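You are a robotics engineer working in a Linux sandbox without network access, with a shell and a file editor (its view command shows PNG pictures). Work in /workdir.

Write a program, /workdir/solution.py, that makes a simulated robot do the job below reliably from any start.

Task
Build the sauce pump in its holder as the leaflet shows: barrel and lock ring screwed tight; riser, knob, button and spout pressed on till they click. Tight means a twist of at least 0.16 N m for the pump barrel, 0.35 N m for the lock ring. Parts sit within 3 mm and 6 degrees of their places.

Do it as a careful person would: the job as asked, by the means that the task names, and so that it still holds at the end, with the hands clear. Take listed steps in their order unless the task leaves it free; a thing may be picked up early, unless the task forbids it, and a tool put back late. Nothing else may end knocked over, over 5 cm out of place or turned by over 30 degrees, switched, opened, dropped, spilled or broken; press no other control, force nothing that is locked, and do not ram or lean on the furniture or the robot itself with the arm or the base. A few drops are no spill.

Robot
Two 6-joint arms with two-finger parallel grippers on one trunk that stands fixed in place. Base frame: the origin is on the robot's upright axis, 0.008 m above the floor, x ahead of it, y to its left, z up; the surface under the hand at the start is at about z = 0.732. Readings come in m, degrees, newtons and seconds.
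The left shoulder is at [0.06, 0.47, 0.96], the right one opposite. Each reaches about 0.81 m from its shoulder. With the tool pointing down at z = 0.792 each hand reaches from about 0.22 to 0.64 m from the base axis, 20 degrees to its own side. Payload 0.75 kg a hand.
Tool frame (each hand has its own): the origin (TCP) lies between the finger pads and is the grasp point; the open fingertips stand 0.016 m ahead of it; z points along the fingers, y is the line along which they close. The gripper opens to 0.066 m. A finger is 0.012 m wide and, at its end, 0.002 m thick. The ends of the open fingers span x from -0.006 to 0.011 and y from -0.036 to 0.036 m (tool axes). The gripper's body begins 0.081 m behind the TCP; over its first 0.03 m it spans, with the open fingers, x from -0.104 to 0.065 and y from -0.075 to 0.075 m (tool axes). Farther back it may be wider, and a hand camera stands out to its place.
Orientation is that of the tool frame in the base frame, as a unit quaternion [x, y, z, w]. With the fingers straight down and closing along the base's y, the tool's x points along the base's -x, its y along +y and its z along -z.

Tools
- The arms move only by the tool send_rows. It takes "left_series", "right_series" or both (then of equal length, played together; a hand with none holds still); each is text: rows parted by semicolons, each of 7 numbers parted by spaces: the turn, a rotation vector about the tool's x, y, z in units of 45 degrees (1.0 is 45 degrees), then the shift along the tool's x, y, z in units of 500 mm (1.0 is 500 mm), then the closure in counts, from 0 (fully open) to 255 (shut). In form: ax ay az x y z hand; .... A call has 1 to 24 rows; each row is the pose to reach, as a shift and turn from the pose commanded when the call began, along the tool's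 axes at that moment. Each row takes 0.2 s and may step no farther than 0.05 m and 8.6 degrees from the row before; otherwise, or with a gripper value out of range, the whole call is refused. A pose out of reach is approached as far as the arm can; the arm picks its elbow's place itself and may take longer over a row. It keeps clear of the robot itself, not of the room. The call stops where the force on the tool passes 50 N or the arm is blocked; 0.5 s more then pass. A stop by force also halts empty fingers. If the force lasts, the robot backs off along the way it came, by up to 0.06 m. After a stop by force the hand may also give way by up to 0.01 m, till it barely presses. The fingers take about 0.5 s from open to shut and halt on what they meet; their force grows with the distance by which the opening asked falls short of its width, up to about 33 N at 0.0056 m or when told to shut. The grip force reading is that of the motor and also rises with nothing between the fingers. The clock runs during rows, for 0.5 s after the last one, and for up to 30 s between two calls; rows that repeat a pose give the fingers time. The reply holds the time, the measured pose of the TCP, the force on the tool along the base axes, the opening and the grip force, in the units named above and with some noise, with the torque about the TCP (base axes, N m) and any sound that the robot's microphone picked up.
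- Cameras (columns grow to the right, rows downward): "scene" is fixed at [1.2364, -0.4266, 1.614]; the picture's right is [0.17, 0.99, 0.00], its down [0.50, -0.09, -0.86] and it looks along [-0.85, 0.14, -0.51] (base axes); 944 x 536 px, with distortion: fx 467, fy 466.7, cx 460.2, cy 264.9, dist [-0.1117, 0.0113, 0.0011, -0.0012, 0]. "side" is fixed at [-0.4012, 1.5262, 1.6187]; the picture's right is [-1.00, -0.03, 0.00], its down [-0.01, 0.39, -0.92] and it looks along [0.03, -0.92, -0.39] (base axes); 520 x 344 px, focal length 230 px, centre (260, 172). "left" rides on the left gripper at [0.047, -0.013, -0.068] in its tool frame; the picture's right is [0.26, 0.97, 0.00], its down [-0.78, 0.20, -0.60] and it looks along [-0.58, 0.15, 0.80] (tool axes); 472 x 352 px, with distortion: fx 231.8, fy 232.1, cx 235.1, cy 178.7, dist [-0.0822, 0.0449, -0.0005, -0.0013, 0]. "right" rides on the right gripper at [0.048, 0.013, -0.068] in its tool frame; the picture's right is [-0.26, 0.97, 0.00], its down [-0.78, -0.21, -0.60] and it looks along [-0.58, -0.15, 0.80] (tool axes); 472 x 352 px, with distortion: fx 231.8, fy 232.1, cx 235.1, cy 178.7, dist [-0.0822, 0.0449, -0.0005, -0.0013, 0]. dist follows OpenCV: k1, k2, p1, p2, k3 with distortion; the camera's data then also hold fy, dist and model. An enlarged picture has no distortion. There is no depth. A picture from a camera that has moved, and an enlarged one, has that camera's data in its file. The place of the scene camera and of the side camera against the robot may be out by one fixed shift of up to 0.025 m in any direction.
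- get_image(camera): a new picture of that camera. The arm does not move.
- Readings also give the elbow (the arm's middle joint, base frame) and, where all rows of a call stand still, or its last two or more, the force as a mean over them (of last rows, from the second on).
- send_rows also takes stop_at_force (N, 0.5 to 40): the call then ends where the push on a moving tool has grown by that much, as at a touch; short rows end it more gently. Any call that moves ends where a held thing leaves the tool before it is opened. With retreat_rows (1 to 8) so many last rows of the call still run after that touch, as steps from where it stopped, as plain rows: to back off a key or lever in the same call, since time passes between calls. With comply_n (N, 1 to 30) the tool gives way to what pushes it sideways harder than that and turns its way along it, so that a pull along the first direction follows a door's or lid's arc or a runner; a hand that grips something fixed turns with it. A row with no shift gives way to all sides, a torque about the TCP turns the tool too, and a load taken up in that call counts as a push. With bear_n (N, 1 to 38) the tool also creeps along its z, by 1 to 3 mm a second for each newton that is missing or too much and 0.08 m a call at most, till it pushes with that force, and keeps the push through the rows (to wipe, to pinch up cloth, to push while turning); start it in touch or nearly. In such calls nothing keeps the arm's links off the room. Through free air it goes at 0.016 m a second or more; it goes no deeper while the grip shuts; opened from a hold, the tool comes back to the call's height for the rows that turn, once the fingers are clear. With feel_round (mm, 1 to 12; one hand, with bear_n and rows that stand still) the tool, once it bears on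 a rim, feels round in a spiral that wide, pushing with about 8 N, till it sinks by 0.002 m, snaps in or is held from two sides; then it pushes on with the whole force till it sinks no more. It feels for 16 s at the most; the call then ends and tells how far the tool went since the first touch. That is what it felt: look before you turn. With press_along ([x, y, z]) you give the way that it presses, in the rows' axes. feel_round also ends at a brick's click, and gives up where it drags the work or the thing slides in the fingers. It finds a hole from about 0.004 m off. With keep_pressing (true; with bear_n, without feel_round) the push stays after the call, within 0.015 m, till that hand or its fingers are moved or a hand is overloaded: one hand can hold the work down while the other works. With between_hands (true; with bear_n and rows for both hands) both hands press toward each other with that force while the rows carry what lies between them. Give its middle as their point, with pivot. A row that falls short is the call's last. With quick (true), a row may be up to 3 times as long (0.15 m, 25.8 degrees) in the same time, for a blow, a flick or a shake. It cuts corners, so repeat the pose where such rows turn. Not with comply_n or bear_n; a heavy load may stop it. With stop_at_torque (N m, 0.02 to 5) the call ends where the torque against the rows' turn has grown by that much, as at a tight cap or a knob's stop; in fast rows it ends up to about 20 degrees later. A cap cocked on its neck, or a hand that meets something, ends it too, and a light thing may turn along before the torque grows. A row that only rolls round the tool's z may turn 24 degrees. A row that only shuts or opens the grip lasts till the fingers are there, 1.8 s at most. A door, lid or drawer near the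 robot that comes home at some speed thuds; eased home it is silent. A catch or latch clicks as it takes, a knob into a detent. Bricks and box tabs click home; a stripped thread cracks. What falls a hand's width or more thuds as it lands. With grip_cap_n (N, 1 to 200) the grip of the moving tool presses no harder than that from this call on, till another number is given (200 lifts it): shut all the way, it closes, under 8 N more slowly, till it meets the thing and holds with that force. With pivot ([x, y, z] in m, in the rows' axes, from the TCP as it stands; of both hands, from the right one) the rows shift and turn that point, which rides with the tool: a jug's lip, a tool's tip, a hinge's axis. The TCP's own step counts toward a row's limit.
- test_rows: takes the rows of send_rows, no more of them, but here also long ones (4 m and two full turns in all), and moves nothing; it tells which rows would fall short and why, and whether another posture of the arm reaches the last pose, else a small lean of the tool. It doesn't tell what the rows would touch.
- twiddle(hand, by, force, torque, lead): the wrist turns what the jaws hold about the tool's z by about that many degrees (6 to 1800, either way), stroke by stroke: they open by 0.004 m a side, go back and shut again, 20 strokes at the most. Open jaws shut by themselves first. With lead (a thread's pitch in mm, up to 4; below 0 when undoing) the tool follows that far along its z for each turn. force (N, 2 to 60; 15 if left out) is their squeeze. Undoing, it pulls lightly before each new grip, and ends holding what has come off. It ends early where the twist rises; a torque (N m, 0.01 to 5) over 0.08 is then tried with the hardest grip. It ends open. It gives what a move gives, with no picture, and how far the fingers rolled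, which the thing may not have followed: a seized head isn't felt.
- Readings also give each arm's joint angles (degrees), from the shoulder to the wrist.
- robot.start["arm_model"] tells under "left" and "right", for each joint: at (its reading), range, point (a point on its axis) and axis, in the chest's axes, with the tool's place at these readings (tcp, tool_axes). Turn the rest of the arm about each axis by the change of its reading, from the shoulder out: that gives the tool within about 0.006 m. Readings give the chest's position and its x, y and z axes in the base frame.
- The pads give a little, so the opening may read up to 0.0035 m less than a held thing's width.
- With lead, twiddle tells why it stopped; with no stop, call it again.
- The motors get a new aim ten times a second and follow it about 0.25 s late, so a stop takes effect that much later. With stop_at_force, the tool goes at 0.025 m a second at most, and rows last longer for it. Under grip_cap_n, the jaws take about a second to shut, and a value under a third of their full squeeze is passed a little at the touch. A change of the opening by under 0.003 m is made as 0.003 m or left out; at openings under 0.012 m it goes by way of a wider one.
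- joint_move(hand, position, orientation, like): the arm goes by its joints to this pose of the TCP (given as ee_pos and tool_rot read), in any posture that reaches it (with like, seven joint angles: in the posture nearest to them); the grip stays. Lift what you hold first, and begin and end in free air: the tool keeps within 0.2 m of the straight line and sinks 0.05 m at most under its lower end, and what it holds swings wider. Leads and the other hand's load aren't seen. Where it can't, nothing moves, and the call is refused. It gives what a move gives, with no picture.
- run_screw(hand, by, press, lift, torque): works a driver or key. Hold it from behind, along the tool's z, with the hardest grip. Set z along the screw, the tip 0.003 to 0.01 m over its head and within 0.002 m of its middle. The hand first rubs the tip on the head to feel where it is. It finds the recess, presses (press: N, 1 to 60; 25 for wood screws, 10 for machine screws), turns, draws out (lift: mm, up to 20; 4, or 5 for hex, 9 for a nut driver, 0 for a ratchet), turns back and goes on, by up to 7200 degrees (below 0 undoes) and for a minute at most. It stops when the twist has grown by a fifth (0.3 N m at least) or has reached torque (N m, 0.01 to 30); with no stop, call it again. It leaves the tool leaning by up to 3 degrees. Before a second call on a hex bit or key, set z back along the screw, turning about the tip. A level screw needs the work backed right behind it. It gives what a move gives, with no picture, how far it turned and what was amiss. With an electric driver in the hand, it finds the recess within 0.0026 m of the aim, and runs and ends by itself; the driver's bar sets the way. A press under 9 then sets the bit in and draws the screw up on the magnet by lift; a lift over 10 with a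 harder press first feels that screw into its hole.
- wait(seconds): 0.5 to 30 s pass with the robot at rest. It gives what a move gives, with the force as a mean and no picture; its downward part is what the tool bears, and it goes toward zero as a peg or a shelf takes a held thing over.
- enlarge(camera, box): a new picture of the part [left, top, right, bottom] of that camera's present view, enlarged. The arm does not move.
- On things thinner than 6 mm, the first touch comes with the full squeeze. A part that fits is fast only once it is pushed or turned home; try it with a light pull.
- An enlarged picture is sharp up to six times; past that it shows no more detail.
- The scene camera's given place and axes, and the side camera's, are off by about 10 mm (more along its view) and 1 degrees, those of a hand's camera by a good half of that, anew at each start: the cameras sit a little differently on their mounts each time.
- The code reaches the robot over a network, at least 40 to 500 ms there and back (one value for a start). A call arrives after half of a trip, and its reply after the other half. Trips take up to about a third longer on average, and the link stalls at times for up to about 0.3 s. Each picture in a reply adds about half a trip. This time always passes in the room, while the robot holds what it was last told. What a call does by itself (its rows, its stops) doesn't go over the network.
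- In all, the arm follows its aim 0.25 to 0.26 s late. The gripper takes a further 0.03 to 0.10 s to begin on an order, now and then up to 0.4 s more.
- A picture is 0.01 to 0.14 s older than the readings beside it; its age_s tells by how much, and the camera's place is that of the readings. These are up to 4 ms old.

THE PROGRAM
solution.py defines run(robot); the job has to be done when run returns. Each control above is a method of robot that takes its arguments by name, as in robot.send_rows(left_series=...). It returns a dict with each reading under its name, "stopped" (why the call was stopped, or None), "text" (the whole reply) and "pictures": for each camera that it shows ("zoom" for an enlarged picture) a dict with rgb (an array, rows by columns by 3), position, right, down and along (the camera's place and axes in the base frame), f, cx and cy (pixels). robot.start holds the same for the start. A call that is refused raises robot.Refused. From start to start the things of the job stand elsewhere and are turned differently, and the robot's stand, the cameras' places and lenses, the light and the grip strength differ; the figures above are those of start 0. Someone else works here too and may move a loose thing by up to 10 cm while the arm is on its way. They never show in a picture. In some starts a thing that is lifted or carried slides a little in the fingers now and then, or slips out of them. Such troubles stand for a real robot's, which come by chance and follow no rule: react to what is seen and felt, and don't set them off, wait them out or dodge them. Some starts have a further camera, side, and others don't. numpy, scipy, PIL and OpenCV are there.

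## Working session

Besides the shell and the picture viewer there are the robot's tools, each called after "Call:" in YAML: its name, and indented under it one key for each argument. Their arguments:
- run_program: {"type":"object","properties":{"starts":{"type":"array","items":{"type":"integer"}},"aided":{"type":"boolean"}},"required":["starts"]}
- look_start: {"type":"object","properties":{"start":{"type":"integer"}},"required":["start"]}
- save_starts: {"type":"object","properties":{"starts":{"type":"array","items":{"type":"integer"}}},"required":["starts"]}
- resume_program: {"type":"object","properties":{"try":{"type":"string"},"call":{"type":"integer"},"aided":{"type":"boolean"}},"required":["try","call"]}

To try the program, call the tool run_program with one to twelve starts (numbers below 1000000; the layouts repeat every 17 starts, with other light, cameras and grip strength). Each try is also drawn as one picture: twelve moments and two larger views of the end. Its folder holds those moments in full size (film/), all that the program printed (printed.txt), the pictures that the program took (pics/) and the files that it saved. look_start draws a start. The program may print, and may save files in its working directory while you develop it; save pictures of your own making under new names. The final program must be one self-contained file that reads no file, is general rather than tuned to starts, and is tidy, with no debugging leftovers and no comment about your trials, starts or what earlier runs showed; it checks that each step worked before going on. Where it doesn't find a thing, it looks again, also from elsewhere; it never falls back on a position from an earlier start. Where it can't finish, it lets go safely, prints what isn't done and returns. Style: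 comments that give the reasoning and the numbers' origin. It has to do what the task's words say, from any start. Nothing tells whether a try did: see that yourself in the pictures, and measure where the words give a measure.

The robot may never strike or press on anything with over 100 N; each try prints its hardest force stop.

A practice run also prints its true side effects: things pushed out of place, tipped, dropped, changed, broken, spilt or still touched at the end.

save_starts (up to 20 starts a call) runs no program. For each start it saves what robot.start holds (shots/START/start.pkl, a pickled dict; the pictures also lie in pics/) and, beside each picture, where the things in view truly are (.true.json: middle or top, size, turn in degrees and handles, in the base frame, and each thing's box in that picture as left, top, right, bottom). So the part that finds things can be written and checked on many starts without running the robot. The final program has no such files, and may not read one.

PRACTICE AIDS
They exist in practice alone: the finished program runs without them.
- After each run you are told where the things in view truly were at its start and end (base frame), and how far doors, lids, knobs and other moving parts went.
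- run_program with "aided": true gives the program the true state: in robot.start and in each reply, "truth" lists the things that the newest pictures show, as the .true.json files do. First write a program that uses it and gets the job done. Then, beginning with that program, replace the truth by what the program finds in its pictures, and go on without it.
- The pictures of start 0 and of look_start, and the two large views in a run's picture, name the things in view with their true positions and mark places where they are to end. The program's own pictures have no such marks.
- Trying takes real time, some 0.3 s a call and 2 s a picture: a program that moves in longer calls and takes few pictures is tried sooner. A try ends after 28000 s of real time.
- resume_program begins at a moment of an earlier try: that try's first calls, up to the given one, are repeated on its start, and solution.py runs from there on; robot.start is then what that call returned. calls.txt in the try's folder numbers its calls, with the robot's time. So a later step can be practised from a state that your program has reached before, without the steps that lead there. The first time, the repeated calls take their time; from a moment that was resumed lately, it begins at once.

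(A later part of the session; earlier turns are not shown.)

```bash
cd /workdir && cat src/h_fit.py src/j_bench.py
```

```text
# ---------------------------------------------------------------- fitting shapes to pictures

def edge_field(rgb, blur=0.7):
    """Per pixel the colour gradient as a vector of doubled angle, so that both senses of an edge count alike."""
    # The root evens out the contrast on black and on white parts.
    shades = cv2.GaussianBlur(np.sqrt(rgb.astype(np.float32) + 4), (0, 0), blur)
    gx, gy = (cv2.Sobel(shades, cv2.CV_32F, dx, 1 - dx, scale=1 / 8) for dx in (1, 0))
    field = np.dstack([(gx * gx - gy * gy).sum(-1), (2 * gx * gy).sum(-1)])
    return field / np.sqrt(np.hypot(field[..., :1], field[..., 1:]) + 1e-9)


def outlined(view, point):
    """The view with only the edges of the patches in which edges crowd. That outlines a spring, whose own are mostly glints."""
    def disc(width):
        return cv2.getStructuringElement(cv2.MORPH_ELLIPSE, (int(width * view.focal[0] / length(view.eye - point)) | 1,) * 2)

    strength, result = np.linalg.norm(view.edges, axis=-1), copy(view)
    busy = cv2.morphologyEx(cv2.GaussianBlur(strength / (strength + 0.5), (0, 0), 1), cv2.MORPH_CLOSE, disc(1.2 * MM))
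    result.edges = edge_field(np.dstack([256 * cv2.morphologyEx(busy, cv2.MORPH_OPEN, disc(4 * MM)) ** 2] * 3), 1.5)
    return result


def sample(image, pixels):
    """Values of an image at an array of rows by columns by 2 pixels."""
    return cv2.remap(image, pixels.astype(np.float32), None, cv2.INTER_LINEAR)


def glint(view, middle):
    """How much the brightest small spot stands out within a ball, as the logarithm of a ratio. Steel mirrors the lamps."""
    grid = np.stack(np.meshgrid(*[np.linspace(-9.6, 9.6, 49) * MM] * 2), -1)
    pixels = view.project(middle) + grid * view.focal / ((middle - view.eye) @ view.place[:3, 2])
    light = np.log(sample(view.rgb, pixels).min(-1) + 25.0)
    bars = np.ones((1, 13)), np.ones((13, 1)), np.eye(9), np.eye(9)[::-1]
    spots = np.min([cv2.morphologyEx(light, cv2.MORPH_TOPHAT, bar.astype(np.uint8)) for bar in bars], axis=0)
    return spots[np.hypot(*grid.T) < 5.2 * MM].max()


class Sighting:
    """The lines of a shape that one view should show, and how their pixels move when the shape moves."""

    def __init__(self, view, shape, place, moves, hiders):
        self.view = view
        eye = apply(inverse(place), view.eye)
        self.pixel = length(eye - shape.middle) / view.focal[0]
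        points, tangents = shape.lines(eye, max(shape.radius / 25, 2.5 * self.pixel))
        keep = np.nonzero(view.contains(view.project(apply(place, points)), 4))[0]
        for other, its_place in [(shape, place), *view.hiders, *hiders]:
            back = inverse(its_place)
            keep = keep[~other.hides(apply(back @ place, points[keep]), apply(back, view.eye))]
        self.points, self.tangents = points[keep], tangents[keep]
        self.follow(place, moves)

    def follow(self, place, moves):
        view, points = self.view, apply(place, self.points)
        self.pixels = view.project(points)
        ahead = unit(view.project(points + 0.1 * MM * self.tangents @ place[:3, :3].T) - self.pixels)
        self.across = np.c_[-ahead[:, 1], ahead[:, 0]]
        self.doubled = np.c_[self.across[:, 0] ** 2 - self.across[:, 1] ** 2, 2 * self.across.prod(1)]
        self.slopes = np.stack([view.project(apply(move, points)) - self.pixels for move in moves], -1) * 100

    def support(self, changes, blur):
        """For each change of pose, how well the lines then lie on edges, give or take blur (metres)."""
        field = self.view.edges
        strength = np.hypot(field[..., :1], field[..., 1:])
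        field = cv2.GaussianBlur(field / (strength + 0.3), (0, 0), max(blur / self.pixel, 0.5))
        every = slice(None, None, len(self.points) // 150 + 1)
        pixels = self.pixels[every] + np.einsum("pak,ck->cpa", self.slopes[every], changes)
        return (sample(field, pixels) * self.doubled[every]).sum(-1).mean(-1)

    def edges_near(self, reach):
        """Edges met across each line within reach (pixels): their offsets and how sure each is (0 to 1)."""
        offsets = np.arange(-reach - 3, reach + 3.1, 0.75)
        field = sample(self.view.edges, self.pixels[:, None] + offsets[:, None] * self.across[:, None])
        along = (field * self.doubled[:, None]).sum(-1)
        strength = np.maximum(along - 1.2 * np.sqrt(np.maximum((field ** 2).sum(-1) - along ** 2, 0)), 0)
        before, here, after = strength[:, :-2], strength[:, 1:-1], strength[:, 2:]
        # Sharpening leaves weak echoes beside each strong edge.
        strongest = cv2.dilate(here, np.ones((1, 9)))
        sure = (here > before) * (here >= after) * here ** 2 / (here ** 2 + 0.15 * strongest ** 2 + 0.012)
        shift = 0.375 * (after - before) / np.maximum(2 * here - before - after, 1e-6)
        return offsets[1:-1] + np.clip(shift, -0.4, 0.4), sure


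def fit(shape, place, views, spread, frame=None, hiders=(), search=True):
    """The pose near place that best lays the shape's lines on the views' edges, and the share of lines met.

    spread says how far off place may be along (mm) and about (degrees) the axes of frame.
    """
    frame = pose(position=apply(place, shape.middle)) if frame is None else frame
    spread = np.r_[np.array(spread[:3]) * MM, np.radians(spread[3:])]

    def moved(change):
        return frame @ pose(rot(change[3:] * spread[3:]), change[:3] * spread[:3]) @ inverse(frame)

    def look(change):
        seen = [Sighting(view, shape, moved(change) @ place, moves, hiders) for view in views]
        return [sighting for sighting in seen if len(sighting.points) >= 8]

    moves, change = [moved(0.01 * step) for step in np.eye(6)], np.zeros(6)
    sightings = look(change)
    if not sightings:
        return place, 0.0
    width = max(spread[:3].max(), spread[3:].max() * shape.radius)
    if search:
        # Random poses, drawn ever closer round the best ones so far.
        chance, best = np.random.default_rng(0), np.zeros((1, 6))
        for scale in (1, 0.4, 0.16):
            changes = best[chance.integers(len(best), size=1200)] + scale * chance.normal(size=(1200, 6))
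            support = sum(sighting.support(changes, 0.2 * scale * width) for sighting in sightings)
            best = changes[np.argsort(-support * np.exp(-0.01 * (changes ** 2).sum(1)))[:8]]
        change, width = best[0], 0.25 * width
        sightings = look(change) or sightings
    # The cameras' places are known to a millimetre only, so each view but the last may shift by about that much.
    state = np.r_[change, np.zeros(2 * len(sightings))]
    for tolerance in (width, width / 2, width / 4, 0, 0, 0, 0):
        information, pull, met = np.eye(len(state)), -state, []
        for k, sighting in enumerate(sightings):
            own, play = np.r_[:6, 6 + 2 * k, 7 + 2 * k], (sighting is not sightings[-1]) * 0.7 * MM / sighting.pixel
            sighting.follow(moved(state[:6]) @ place, moves)
            sighting.pixels += play * state[own[6:]]
            # The shapes are measured to about 0.2 mm.
            sigma = max(max(tolerance, 0.25 * MM) / sighting.pixel, 0.9)
            offsets, sure = sighting.edges_near(3 * sigma)
            chances = sure * np.exp(-0.5 * (offsets / sigma) ** 2)
            total = chances.sum(1)
            slopes = np.c_[np.einsum("pak,pa->pk", sighting.slopes, sighting.across), play * sighting.across]
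            # Neighbouring points err alike, so a view counts as 40 measurements at the most.
            weight = min(1, 40 / len(total)) / sigma ** 2 / (total + 0.15)
            information[np.ix_(own, own)] += slopes.T @ (slopes * (weight * total)[:, None])
            pull[own] += slopes.T @ (weight * (chances * offsets).sum(1))
            met.append(chances.max(1))
        state = state + 1.2 * np.linalg.solve(information, pull)
    return moved(state[:6]) @ place, float(np.concatenate(met).mean())


def likeliest(shape, places, views, spread, frame=None, hiders=()):
    """The fit for which the most lines speak, beyond the fifth that chance may meet. Near ties go to the first pose."""
    fits = [fit(shape, place, views, spread, frame, hiders) for place in places]
    evidence = [(share - 0.2) * sum(len(Sighting(view, shape, place, [np.eye(4)], hiders).points) for view in views)
                for place, share in fits]
    evidence[0] += 0.2 * abs(evidence[0])
    return fits[np.argmax(evidence)]


def match(kind, places, views, spread, hiders):
    """The likeliest pose of a thing in close-ups, and the share of its lines that are met."""
    if kind is not SPRING or abs(places[0][2, 2]) > 0.7:
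        return likeliest(kind.shape, places, views, spread, hiders=hiders)
    # A lying spring is placed by its outline, and proved by its coils, of whose many lines a smaller share is met.
    place = likeliest(SPRING_ENVELOPE, places, [outlined(view, places[0][:3, 3]) for view in views], spread, hiders=hiders)[0]
    rolled = [place @ pose(rot_z(roll)) for roll in (0, 180)]
    return place, 1.4 * likeliest(SPRING_COILS, rolled, views, (1.5, 1.5, 1.5, 2, 2, 2), hiders=hiders)[1]


# ---------------------------------------------------------------- moving about and looking

SAFE = 20 * MM  # kept from all things on the way; the arm cuts corners by up to 15 mm
FLOOR = 40 * MM  # a further height kept on the way: together they clear a lying barrel that someone has moved


class Thing:
    def __init__(self, kind, place):
        self.kind, self.shape, self.place, self.views = kind, kind.shape, kind.like(place), []
        self.clarity = 0  # the share of its lines that showed when it was picked up

    @property
    def middle(self):
        return apply(self.place, self.shape.middle)

    @property
    def skin(self):
        return apply(self.place, self.shape.skin)


def strain(q):
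    """A cost for postures near the joints' limits, where the arm is least exact and has no room to correct."""
    _, shoulder, elbow, forearm, wrist, roll = np.moveaxis(np.abs(np.degrees(q)), -1, 0)
    excess = [(shoulder - 65) / 4, (50 - elbow) / 18, (forearm - 60) / 35, (35 - wrist) / 15, (wrist - 103) / 14,
              (roll - 150) / 18]
    return (np.maximum(excess, 0) ** 2).sum(0)


def hand_clearance(points, gap):
    """Least distances of the fingers and of the gripper's body from points in tool axes."""
    folded = np.stack([points[..., 0], np.abs(points[..., 1]) - gap / 2, points[..., 2]], -1)
    return FINGERS[1].depth(folded).min(-1, initial=1), HAND_BODY.depth(points).min(-1, initial=1)


class Bench:
    """The arms and what is known to lie on the table. One arm works at a time while the other is parked."""

    def __init__(self, robot):
        self.arms = [Arm(robot, "left"), Arm(robot, "right")]
        self.table, self.things, self.ghosts, self.shunned = 0.738, [], [], []
        self.edges = self.neutral = self.working = None
        self.held = self.grip = self.width = self.origin = None

    def margin(self, points):
        """How far points lie within the table's edges."""
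        return -(points[..., :2] @ self.edges[:, :2].T + self.edges[:, 2]).max(-1)

    def obstacles(self, *but):
        """Points on the things known, and on the ghosts of those that may still be where they were lost."""
        skins = [thing.skin for thing in self.things + self.ghosts if thing not in (self.held, *but)]
        return np.vstack([np.zeros((0, 3)), *skins])

    def hiders(self, *but):
        return [(thing.shape, thing.place) for thing in self.things if thing not in but]

    def clearance(self, arm, q, points, gap=None):
        """The least distances of an arm and its load from these points and from the level floor above the table."""
        tool, joints, _ = arm.chain(q)
        local, gap = apply(inverse(tool), points), arm.gap if gap is None else gap
        local = local[np.linalg.norm(local + [0, 0, 0.06], axis=1) < 0.26]
        corners = np.vstack([finger_corners(gap), HAND_BODY.points])
        forearm = joints[3] - joints[2]
        high = points[points[:, 2] > joints[3, 2] - 0.1] - joints[2]
        high -= np.outer(np.clip(high @ forearm / FOREARM ** 2, 0, 1), forearm)
        gaps = [*hand_clearance(local, gap), np.linalg.norm(high, axis=1).min(initial=1) - 45 * MM]
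        if self.held and arm is self.working:
            shape = self.held.shape
            corners = np.vstack([corners, apply(self.grip, shape.skin)])
            local = apply(inverse(self.grip), local)
            gaps.append(shape.depth(local[np.linalg.norm(local - shape.middle, axis=1) < shape.radius + SAFE]).min(initial=1))
        return np.array([min(gaps), (corners @ tool[2, :3]).min() + tool[2, 3] - self.table - FLOOR])

    def climb(self, arm, q, back, height):
        """Postures from q back along the fingers, then up to a height; toward the shoulder if the reach needs it."""
        path = [q]
        for by in np.arange(0.025, back + 0.01, 0.025):
            posture, fine = arm.solve(drawn_back(arm.forward(q), by))
            if not fine:
                break
            path.append(posture)
        for _ in range(20):
            tool = arm.forward(path[-1])
            rise, inward = min(self.table + height - tool[2, 3], 0.03), arm.inward(tool[:3, 3])
            if rise < 3 * MM:
                break
            choices, fine = arm.solve([shifted(tool, rise * UP + pull * inward) for pull in np.arange(0, 0.05, 0.005)])
            fine &= np.abs(choices - path[-1]).max(1) < 0.5
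            path.append(choices[fine.argmax()] if fine.any() else path[-1] - [0, rise / 0.5, 0, 0, 0, 0])
        return path

    def travel(self, arm, goal, gap=None):
        """Go to a posture by the lowest way that is free. The fingers take a new gap once they have climbed clear."""
        if self.working not in (None, arm):
            self.travel(self.working, PARKED)
        self.working, points = arm, self.obstacles()
        ends = [(q, width, self.clearance(arm, q, points, width) - 3 * MM, arm.forward(q)[:3, 3])
                for q, width in ((arm.q, None), (goal, gap))]

        @cache
        def lack(q, width):
            # Near its ends the way may be as tight as they are.
            needed = np.min([room + np.array([0.25, 0.5]) * length(arm.forward(q)[:3, 3] - end)
                             for _, _, room, end in ends], axis=0).clip(max=SAFE)
            return max(*(needed - self.clearance(arm, q, points, width)) / needed.clip(4 * MM), 0)

        def rated(path, width):
            clear = all(arm.clear_of_body(arm.forward(q)) for q in path[1:])
            return max(0.5 * (not clear), *(lack(tuple(q), width) for q in path)), path

        best = (0.7, None, None)
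        for height in (0, 0.08, 0.11, 0.14, 0.18, 0.22, 0.27, 0.33, 0.4):
            up, down = (min((rated(self.climb(arm, q, back, height), width) for back in (0, 0.05, 0.1)), key=itemgetter(0))
                        for q, width, _, _ in ends)
            across = rated([up[1][-1], *arm.arc(up[1][-1], down[1][-1], 0.03)], gap)
            best = min(best, (max(up[0], across[0], down[0]), up[1][1:], across[1][1:] + down[1][-2::-1]), key=itemgetter(0))
            if best[0] == 0:
                break
        if best[0]: log(" travel lack", round(best[0], 2))
        _, up, rest = best
        if rest is None:
            raise Trouble("there is no free way for the arm")
        if gap is not None:
            if up:
                arm.follow(up)
            arm.want_gap(gap)
        arm.follow(rest if gap is not None else up + rest)

    def shown(self, arm, q, thing, marks):
        """The share of these points on a thing that an arm's camera would see past the other things and its fingers."""
        view = View(arm.lens, arm, arm.as_read(q))
        hiders = view.hiders + self.hiders(thing, self.held) + ([(self.held.shape, view.tool @ self.grip)] if self.held else [])
        hidden = [shape.hides(apply(inverse(place), marks), apply(inverse(place), view.eye)) for shape, place in hiders]
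        return (view.contains(view.project(marks), 8) & ~np.any(hidden, axis=0)).mean()

    def viewpoint(self, arms, thing, slant):
        """An arm and a posture from which a thing shows at about this slant, from a side not seen yet."""
        middle, points, choices = thing.middle, self.obstacles(), []
        back = max(2.6 * thing.shape.radius - 0.1, 0)
        # Where the thing is to stand in tool axes: ahead of the fingers, or on the side that the camera faces.
        stances = np.array([(0.005, 0, 0.1), (0.005, 0, 0.15), (-0.05, 0, 0.08), (-0.1, 0, 0.06), (-0.08, 0, 0.15)])
        stances += back * unit(stances - [0.047, 0, -0.068])
        for arm in arms:
            outward = bearing(middle - arm.shoulder)
            turns = [tool_pose((0, 0, 0), outward + side, lean, roll - side) for roll in range(-150, 151, 30)
                     for side, lean in ((0, 0), (0, 20), (0, 40), (0, 55), (60, 30), (-60, 30), (180, 20))]
            tools = np.array([shifted(turn, middle - turn[:3, :3] @ stance) for turn in turns for stance in stances])
            q, fine = arm.solve(tools)
            sights = (tools @ arm.mount)[:, :3, 3] - middle
            cost = (strain(q) + np.abs(q - arm.q).max(1) / 3 + 1.5 * (arm is not self.working)
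                    + 15 * np.linalg.norm(sights, axis=1) + np.abs(np.degrees(np.arccos(unit(sights)[:, 2])) - slant) / 10)
            for view in thing.views[-3:]:
                cost += 5 * np.exp(7 * (unit(sights) @ unit(view.eye - middle) - 1))
            choices += [(cost[k], arm, q[k]) for k in np.nonzero(fine)[0]]
        best, marks = (np.inf, None, None), thing.skin[::len(thing.skin) // 20 + 1]
        for cost, arm, q in sorted(choices, key=itemgetter(0)):
            if cost >= best[0]:
                break
            if self.clearance(arm, q, points).min() > SAFE:
                best = min(best, (cost + 6 * (1 - self.shown(arm, q, thing, marks)), arm, q), key=itemgetter(0))
        if best[1] is None:
            raise Trouble(f"no camera gets a view of the {thing.kind.name}")
        return best[1:]

    def snap(self, arm, thing, margin=8 * MM):
        """A close-up of a thing from where the arm stands."""
        around = margin * np.vstack([np.eye(3), -np.eye(3)])
        thing.views.append(arm.close_up((thing.skin[::5, None] + around).reshape(-1, 3)))

    def look(self, thing, slant, margin=8 * MM):
        arm, q = self.viewpoint([self.working] if self.held else self.arms, thing, slant)
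        self.travel(arm, q)
        self.snap(arm, thing, margin)

    def measure(self, thing, spread, count=2, others=()):
        """Fit a thing to its newest close-ups, also from other poses. Returns the share of its lines that were met."""
        places = [*thing.kind.lookalikes(thing.place), *others]
        place, share = match(thing.kind, places, thing.views[-count:], spread, self.hiders(thing))
        thing.place = thing.kind.like(place, thing.place)
        if thing.kind is BALL:
            # Balls glint with 0.45 or more, other round things with 0.3 at the most.
            share *= ramp(np.mean([glint(view, thing.middle) for view in thing.views[-count:]]), 0.15, 0.4)
        return share
```

```bash
cd /workdir && cat src/k_search.py && cat dev/off.py && cat dev/collect.py
```

```text
# ---------------------------------------------------------------- taking stock

TABLE_AREA = (0.18, -0.75), (0.86, 0.72)  # all that the arms reach
# Close-ups meet 40 to 75 % of a thing's lines where it is, and a quarter at the most where it is not.
FOUND = 0.3


def sunk(bench, kind, place, *but):
    """How deep a thing would be in the table or in the things known."""
    points = apply(place, kind.shape.skin[::3])
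    depths = [shape.depth(apply(inverse(its_place), points)).min() for shape, its_place in bench.hiders(*but)
              if length(apply(its_place, shape.middle) - points.mean(0)) < shape.radius + kind.shape.radius]
    return -min([points[:, 2].min() - bench.table, *depths])


def suspects(bench, kind, chart, rests, carrier):
    """Rated poses where a thing of this kind may lie, on a carrier or (with None) anywhere."""
    outline_of_carrier = carrier and cKDTree(carrier.skin[:, :2])

    def allowed(points):
        return outline_of_carrier.query(points[:, :2])[0] < 10 * MM if carrier else bench.margin(points) > -0.05

    guesses = chart.guesses(kind, rests, allowed, bench.neutral, 8)
    if kind is BALL and not carrier:
        guesses = guesses[:4] + chart.sparkles(bench.neutral, allowed)
    rated = []
    for score, place in guesses:
        # The leaflet stands behind the work, so that the robot can read it.
        if score < 0.4 * guesses[0][0] and kind is not BALL or kind is LEAFLET and min(place[0, 0], place[0, 3]) < 0.6:
            continue
        views = carrier and carrier.views or chart.best_views(apply(place, kind.shape.middle))
        # What lies on a carrier may lean on its rim.
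        spread = (4, 4, 4, 6, 6, 6) if carrier else (4, 4, 2, 2, 2, 6) if kind in PARTS else (4, 4, 1, 0.3, 0.3, 3)
        place, share = fit(kind.shape, place, views, spread, hiders=[(carrier.shape, carrier.place)] if carrier else [])
        rating = (share + 0.5 * score) * ramp(sunk(bench, kind, place), 12 * MM, 5 * MM)
        if kind is BALL and views:
            rating *= 0.25 + 0.75 * ramp(np.mean([glint(view, apply(place, kind.shape.middle)) for view in views]), 0.05, 0.3)
        rated.append((rating, place))
    return rated


def examine(bench, kind, places):
    """Take two close-ups where these poses lie. Returns how well the best of them proves true, and that thing."""
    def merit(place, share):
        # The table's height is known to 2 mm, and the shapes overlap by up to 1 mm where they touch.
        overlap = sunk(bench, kind, place) - 1 * MM - 2 * MM * (apply(place, kind.shape.points)[:, 2].min() < bench.table)
        return share * ramp(overlap, min(8 * MM, 0.4 * kind.shape.radius), 0)

    thing = Thing(kind, places[0])
    try:
        for slant in (15, 40):
            bench.look(thing, slant, 15 * MM)
    except Trouble:
        log("unseen", kind.name, thing.middle.round(3), extra(bench.working))
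        return 0, None
    if kind.symmetry != "ball" and abs(thing.place[2, 2]) < 0.7:
        # A lying thing is easily taken end for end, and may have rolled.
        places += [turned(thing.place, rot_z(180), thing.middle), *kind.rolls(places[0])[1:]]
    fits = [match(kind, [place], thing.views, (5, 5, 3, 4, 4, 6), bench.hiders()) for place in places]
    place, share = max(fits, key=lambda entry: merit(*entry))
    if kind in PARTS and kind is not BALL and 0.5 * FOUND < share < 1.5 * FOUND:
        # It may lean, or rest on another face.
        foot = np.r_[apply(place, kind.shape.middle)[:2], thing.skin[:, 2].min()]
        places = [turned(place, rot(turn), thing.middle) for turn in np.radians(20) * np.vstack([np.eye(3), -np.eye(3)])]
        places += [pose(rot_z(yaw), foot) @ rest for rest in kind.rests for yaw in kind.headings(rest, 24)]
        fits += [match(kind, [place], thing.views, (5, 5, 3, 8, 8, 10), bench.hiders()) for place in places]
    thing.place = kind.like(max(fits, key=lambda entry: merit(*entry))[0])
    share = bench.measure(thing, (1.5, 1.5, 1.5, 2, 2, 2))
    log("examined", kind.name, thing.middle.round(3), round(share, 2), round(sunk(bench, kind, thing.place) / MM, 1), round(merit(thing.place, share), 2))
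    known = any(other.kind is kind and length(other.middle - thing.middle) < 6 * MM for other in bench.things)
    return merit(thing.place, share) * (not known), thing


def hunt(bench, kind, chart, rests, sites=10):
    """A thing of this kind that the chart shows besides those known, or None. So many sites may get a close look."""
    rated = suspects(bench, kind, chart, rests, None)
    rating, place = max(rated, key=itemgetter(0), default=(0, None))
    if kind in (LEAFLET, DISH):
        # At the chart's far rim little more than the leaflet's foot shows.
        return Thing(kind, place) if rating > (0.55 if kind is DISH else 0.2) else None
    if rating > 0.7 and kind not in (HOLDER, BOARD, BALL):
        return Thing(kind, place)
    for carrier in bench.things:
        if carrier.kind in CARRIERS and kind not in (HOLDER, BOARD) and (rating < 0.45 or kind is BALL):
            rated += suspects(bench, kind, chart, rests, carrier)
    places = [place for rating, place in sorted(rated, key=itemgetter(0), reverse=True) if rating > 0.15]
    best = (FOUND, None)
    for count in range(sites):
        # A middling fit counts only if the next few sites do no better.
        if not places or best[1] and best[0] > FOUND + 0.15 - 0.04 * count:
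            break
        site = [length(apply(place, kind.shape.middle) - apply(places[0], kind.shape.middle)) < 0.6 * kind.shape.radius + 4 * MM
                for place in places]
        best = max(best, examine(bench, kind, [place for place, here in zip(places, site) if here][:5]), key=itemgetter(0))
        places = [place for place, here in zip(places, site) if not here]
    return best[1]


def sweep(bench):
    """Pictures of the whole table."""
    views = []
    for arm in bench.arms:
        for q in SURVEY:
            bench.travel(arm, q)
            views.append(arm.picture())
    return views


def take_stock(bench):
    """Calibrate, then find the things; the plainest first, so that they no longer pass for the harder ones."""
    for arm in bench.arms:
        arm.follow(arm.arc(arm.q, PARKED))
    views = sweep(bench)
    bench.table, veins = calibrate(bench.arms, views, bench.table)
    bench.edges = ConvexHull(veins).equations
    log("calibrated", round(bench.table, 4), len(veins))
    chart = Chart(views, bench.table, *TABLE_AREA)
    # The tall things come before any that need a close look, which brings the hand low.
    for kind in (LID, LEAFLET, PISTON, DISH, BLOCK, HOLDER, BOARD, GUIDE, BUTTON, RING, LOCK_RING, KNOB, SPRING,
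                 BARREL, RISER, SPOUT, BALL):
        for _ in range(kind.count):
            thing = hunt(bench, kind, chart, kind.usual_rests())
            log("stock", kind.name, thing and thing.middle.round(3))
            if thing:
                bench.things.append(thing)
                chart.erase(kind, thing.place)
                if kind is LID:
                    bench.neutral = chart.cast_of(kind, thing.place)
        dishes = [thing.place for thing in bench.things if thing.kind is DISH]
        if kind is DISH and dishes:
            nearest = max(dishes, key=lambda place: place[1, 3])
            bench.things.append(Thing(RECIPE_CORNER, nearest @ pose(rot_z(180 * (nearest[0, 0] < 0)))))


def chart_around(bench, points, level):
    """A chart of a level within 16 cm of the way between two points, from new pictures."""
    low, high, views = np.min(points, axis=0)[:2], np.max(points, axis=0)[:2], []
    along = np.linspace(*points, int(length(high - low) / 0.12) + 1)[:, :2]
    for x, y in [*(along[-1] + 0.07 * np.array([(1, 1), (1, -1), (-1, -1), (-1, 1)])), *along[::-1]]:
        try:
            arm, q = bench.viewpoint(bench.arms, Thing(LID, pose(position=[x, y, level])), 10)
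            bench.travel(arm, q)
        except Trouble:
            continue
        views.append(arm.picture())
    return Chart(views, level, low - 0.16, high + 0.16)


def find_again(bench, kind, *points):
    """Look for a thing that is missing, however it lies: between the two points where it got lost, then everywhere."""
    def charts():
        if points:
            yield chart_around(bench, points, bench.table), 4
        for lid in bench.things:
            if lid.kind is LID and lid.place[2, 3] > bench.table + Chart.CEILING:
                yield chart_around(bench, [lid.middle] * 2, lid.place[2, 3]), 3
        yield Chart(sweep(bench), bench.table, *TABLE_AREA), 10

    def search(chart, sites, *choices):
        for other in bench.things:
            if np.abs(other.skin[:, 2] - chart.table - Chart.CEILING / 2).min() < Chart.CEILING / 2:
                chart.erase(other.kind, other.place)
        return next(filter(None, (hunt(bench, kind, chart, rests, sites) for rests in choices)), None)

    # Of a long part that stands, only the top shows from above. That takes a chart of a higher level.
    higher = Chart.CEILING + 2 * Chart.LAYER
    standing = [shifted(rest, -higher * UP) for rest in kind.rests if apply(rest, kind.shape.points)[:, 2].max() > 1.4 * higher]
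    for chart, sites in charts():
        thing = (standing and search(Chart(chart.views, chart.table + higher, chart.low, chart.high), 2, standing)
                 or search(chart, sites, *(kind.usual_rests(), kind.rests)[:len(kind.rests)]))
        if thing:
            return thing
    raise Trouble(f"the {kind.name} is nowhere to be seen")
"""offline: arms and views of a logged survey"""
import sys,pickle,os,glob,json,time; sys.path.insert(0,'/workdir/dev')
from sol import *
from util import *
import rec
def raw(run):
    L=rec.load(run)
    class R: start=L[0][2]
    arms={n:Arm(R,n) for n in('left','right')}; views=[]
    for n,kw,r in L[1:]:
        if n=='send_rows':
            for a in arms.values(): a.read(r)
        if n=='get_image' and len(views)<32:
            a=arms[kw['camera']]; v=View(r['pictures'][a.name],a); v.before=a.motors.copy(); v.age=r['pictures'][a.name].get('age_s'); v.truth=r.get('truth',[]); views.append(v)
    return list(arms.values()),views,L
def survey(run):
    arms,views,L=raw(run); c=run+'/cal.pkl'
    if not os.path.exists(c):
        t,m=calibrate(arms,views,0.738); pickle.dump((t,[(a.offset,a.mount) for a in arms]),open(c,'wb'))
    t,cal=pickle.load(open(c,'rb'))
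    for a,(o,m) in zip(arms,cal): a.offset,a.mount=o,m
    for v in views: v.locate()
    truth={}
    for v in views:
        for x in v.truth: 
            if not any(n==x['name'] and length(np.array(c)-x['centre'])<.012 for n,c in truth): truth[(x['name'],tuple(x['centre']))]=x
    return arms,views,t,list(truth.values())
def chart(run,views,t):
    f=run+'/chart.pkl'
    if not os.path.exists(f):
        d=Chart(views,t,(.18,-.75),(.86,.72)); d.views=None; del d.edges; pickle.dump(d,open(f,'wb'))
    c=pickle.load(open(f,'rb')); c.views=views; return c
def state(run,name='state.pkl'):
    import sol
    class U(pickle.Unpickler):
        def persistent_load(s,k): return {**rec._names(vars(sol)),'robot':None}[k]
    S=U(open(f'{run}/{name}','rb')).load()
    for a in S['b'].arms: a.__dict__.setdefault('gain',np.ones(6))
    return S
def overlay(v,things,hiders=(),scale=1,g=0.7,cols=((0,255,255),(255,0,255),(255,255,0))):
    im=cv2.resize(gam(v.rgb,g),None,fx=scale,fy=scale,interpolation=cv2.INTER_CUBIC)
    for (sh,P),c in zip(things,cols*9):
        for p in Sighting(v,sh,P,[np.eye(4)],hiders).pixels: cv2.circle(im,tuple(np.round(((p+0.5)*scale-0.5)*8).astype(int)),8,c,-1,cv2.LINE_AA,3)
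    return im
def fits(run):
    import sol
    class U(pickle.Unpickler):
        def persistent_load(s,k): return {**rec._names(vars(sol)),'robot':None}[k]
    return U(open(f'/workdir/runs/{run}/fits.pkl','rb')).load()
"""dev/collect.py RUN: replays and saves each Bench.measure / measure_grip situation to fits.pkl"""
import sys,copy; sys.path.insert(0,'/workdir/dev')
from replay import *
run=sys.argv[1]; out=[]; GG={}
def lean(v): v=copy.copy(v); v.__dict__.pop('edges',None); v.arm=None; return v
def patch(G,R):
    GG['G']=G; m0,g0=G['Bench'].measure,G['measure_grip']
    def measure(b,t,spread,count=2,others=()):
        before=t.place; s=m0(b,t,spread,count,others)
        out.append(dict(where=sys._getframe(1).f_code.co_name,call=R.calls,kind=t.kind,before=before,after=t.place,views=[lean(v) for v in t.views[-count:]],spread=spread,hiders=b.hiders(t),share=s,truth=R.latest,table=b.table)); return s
    def grip(b):
        before=b.grip; t=b.held
        try: g0(b)
        finally: out.append(dict(where='grip',call=R.calls,kind=t.kind,before=before,after=b.grip,views=[lean(t.views[-1])],hiders=b.hiders(t),truth=R.latest,table=b.table,gap=b.working.gap,width=b.width,clarity=getattr(t,"clarity",0)))
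    G['Bench'].measure,G['measure_grip']=measure,grip
first=int(re.search(r'\[(\d+)\] checkpoint stock',open(f'/workdir/runs/{run}/log.txt').read())[1])
replay(run,[99999],patch,first)
rec.save_state(out,f'/workdir/runs/{run}/fits.pkl',GG['G']); print(run,len(out),out[-1]['call'])
```

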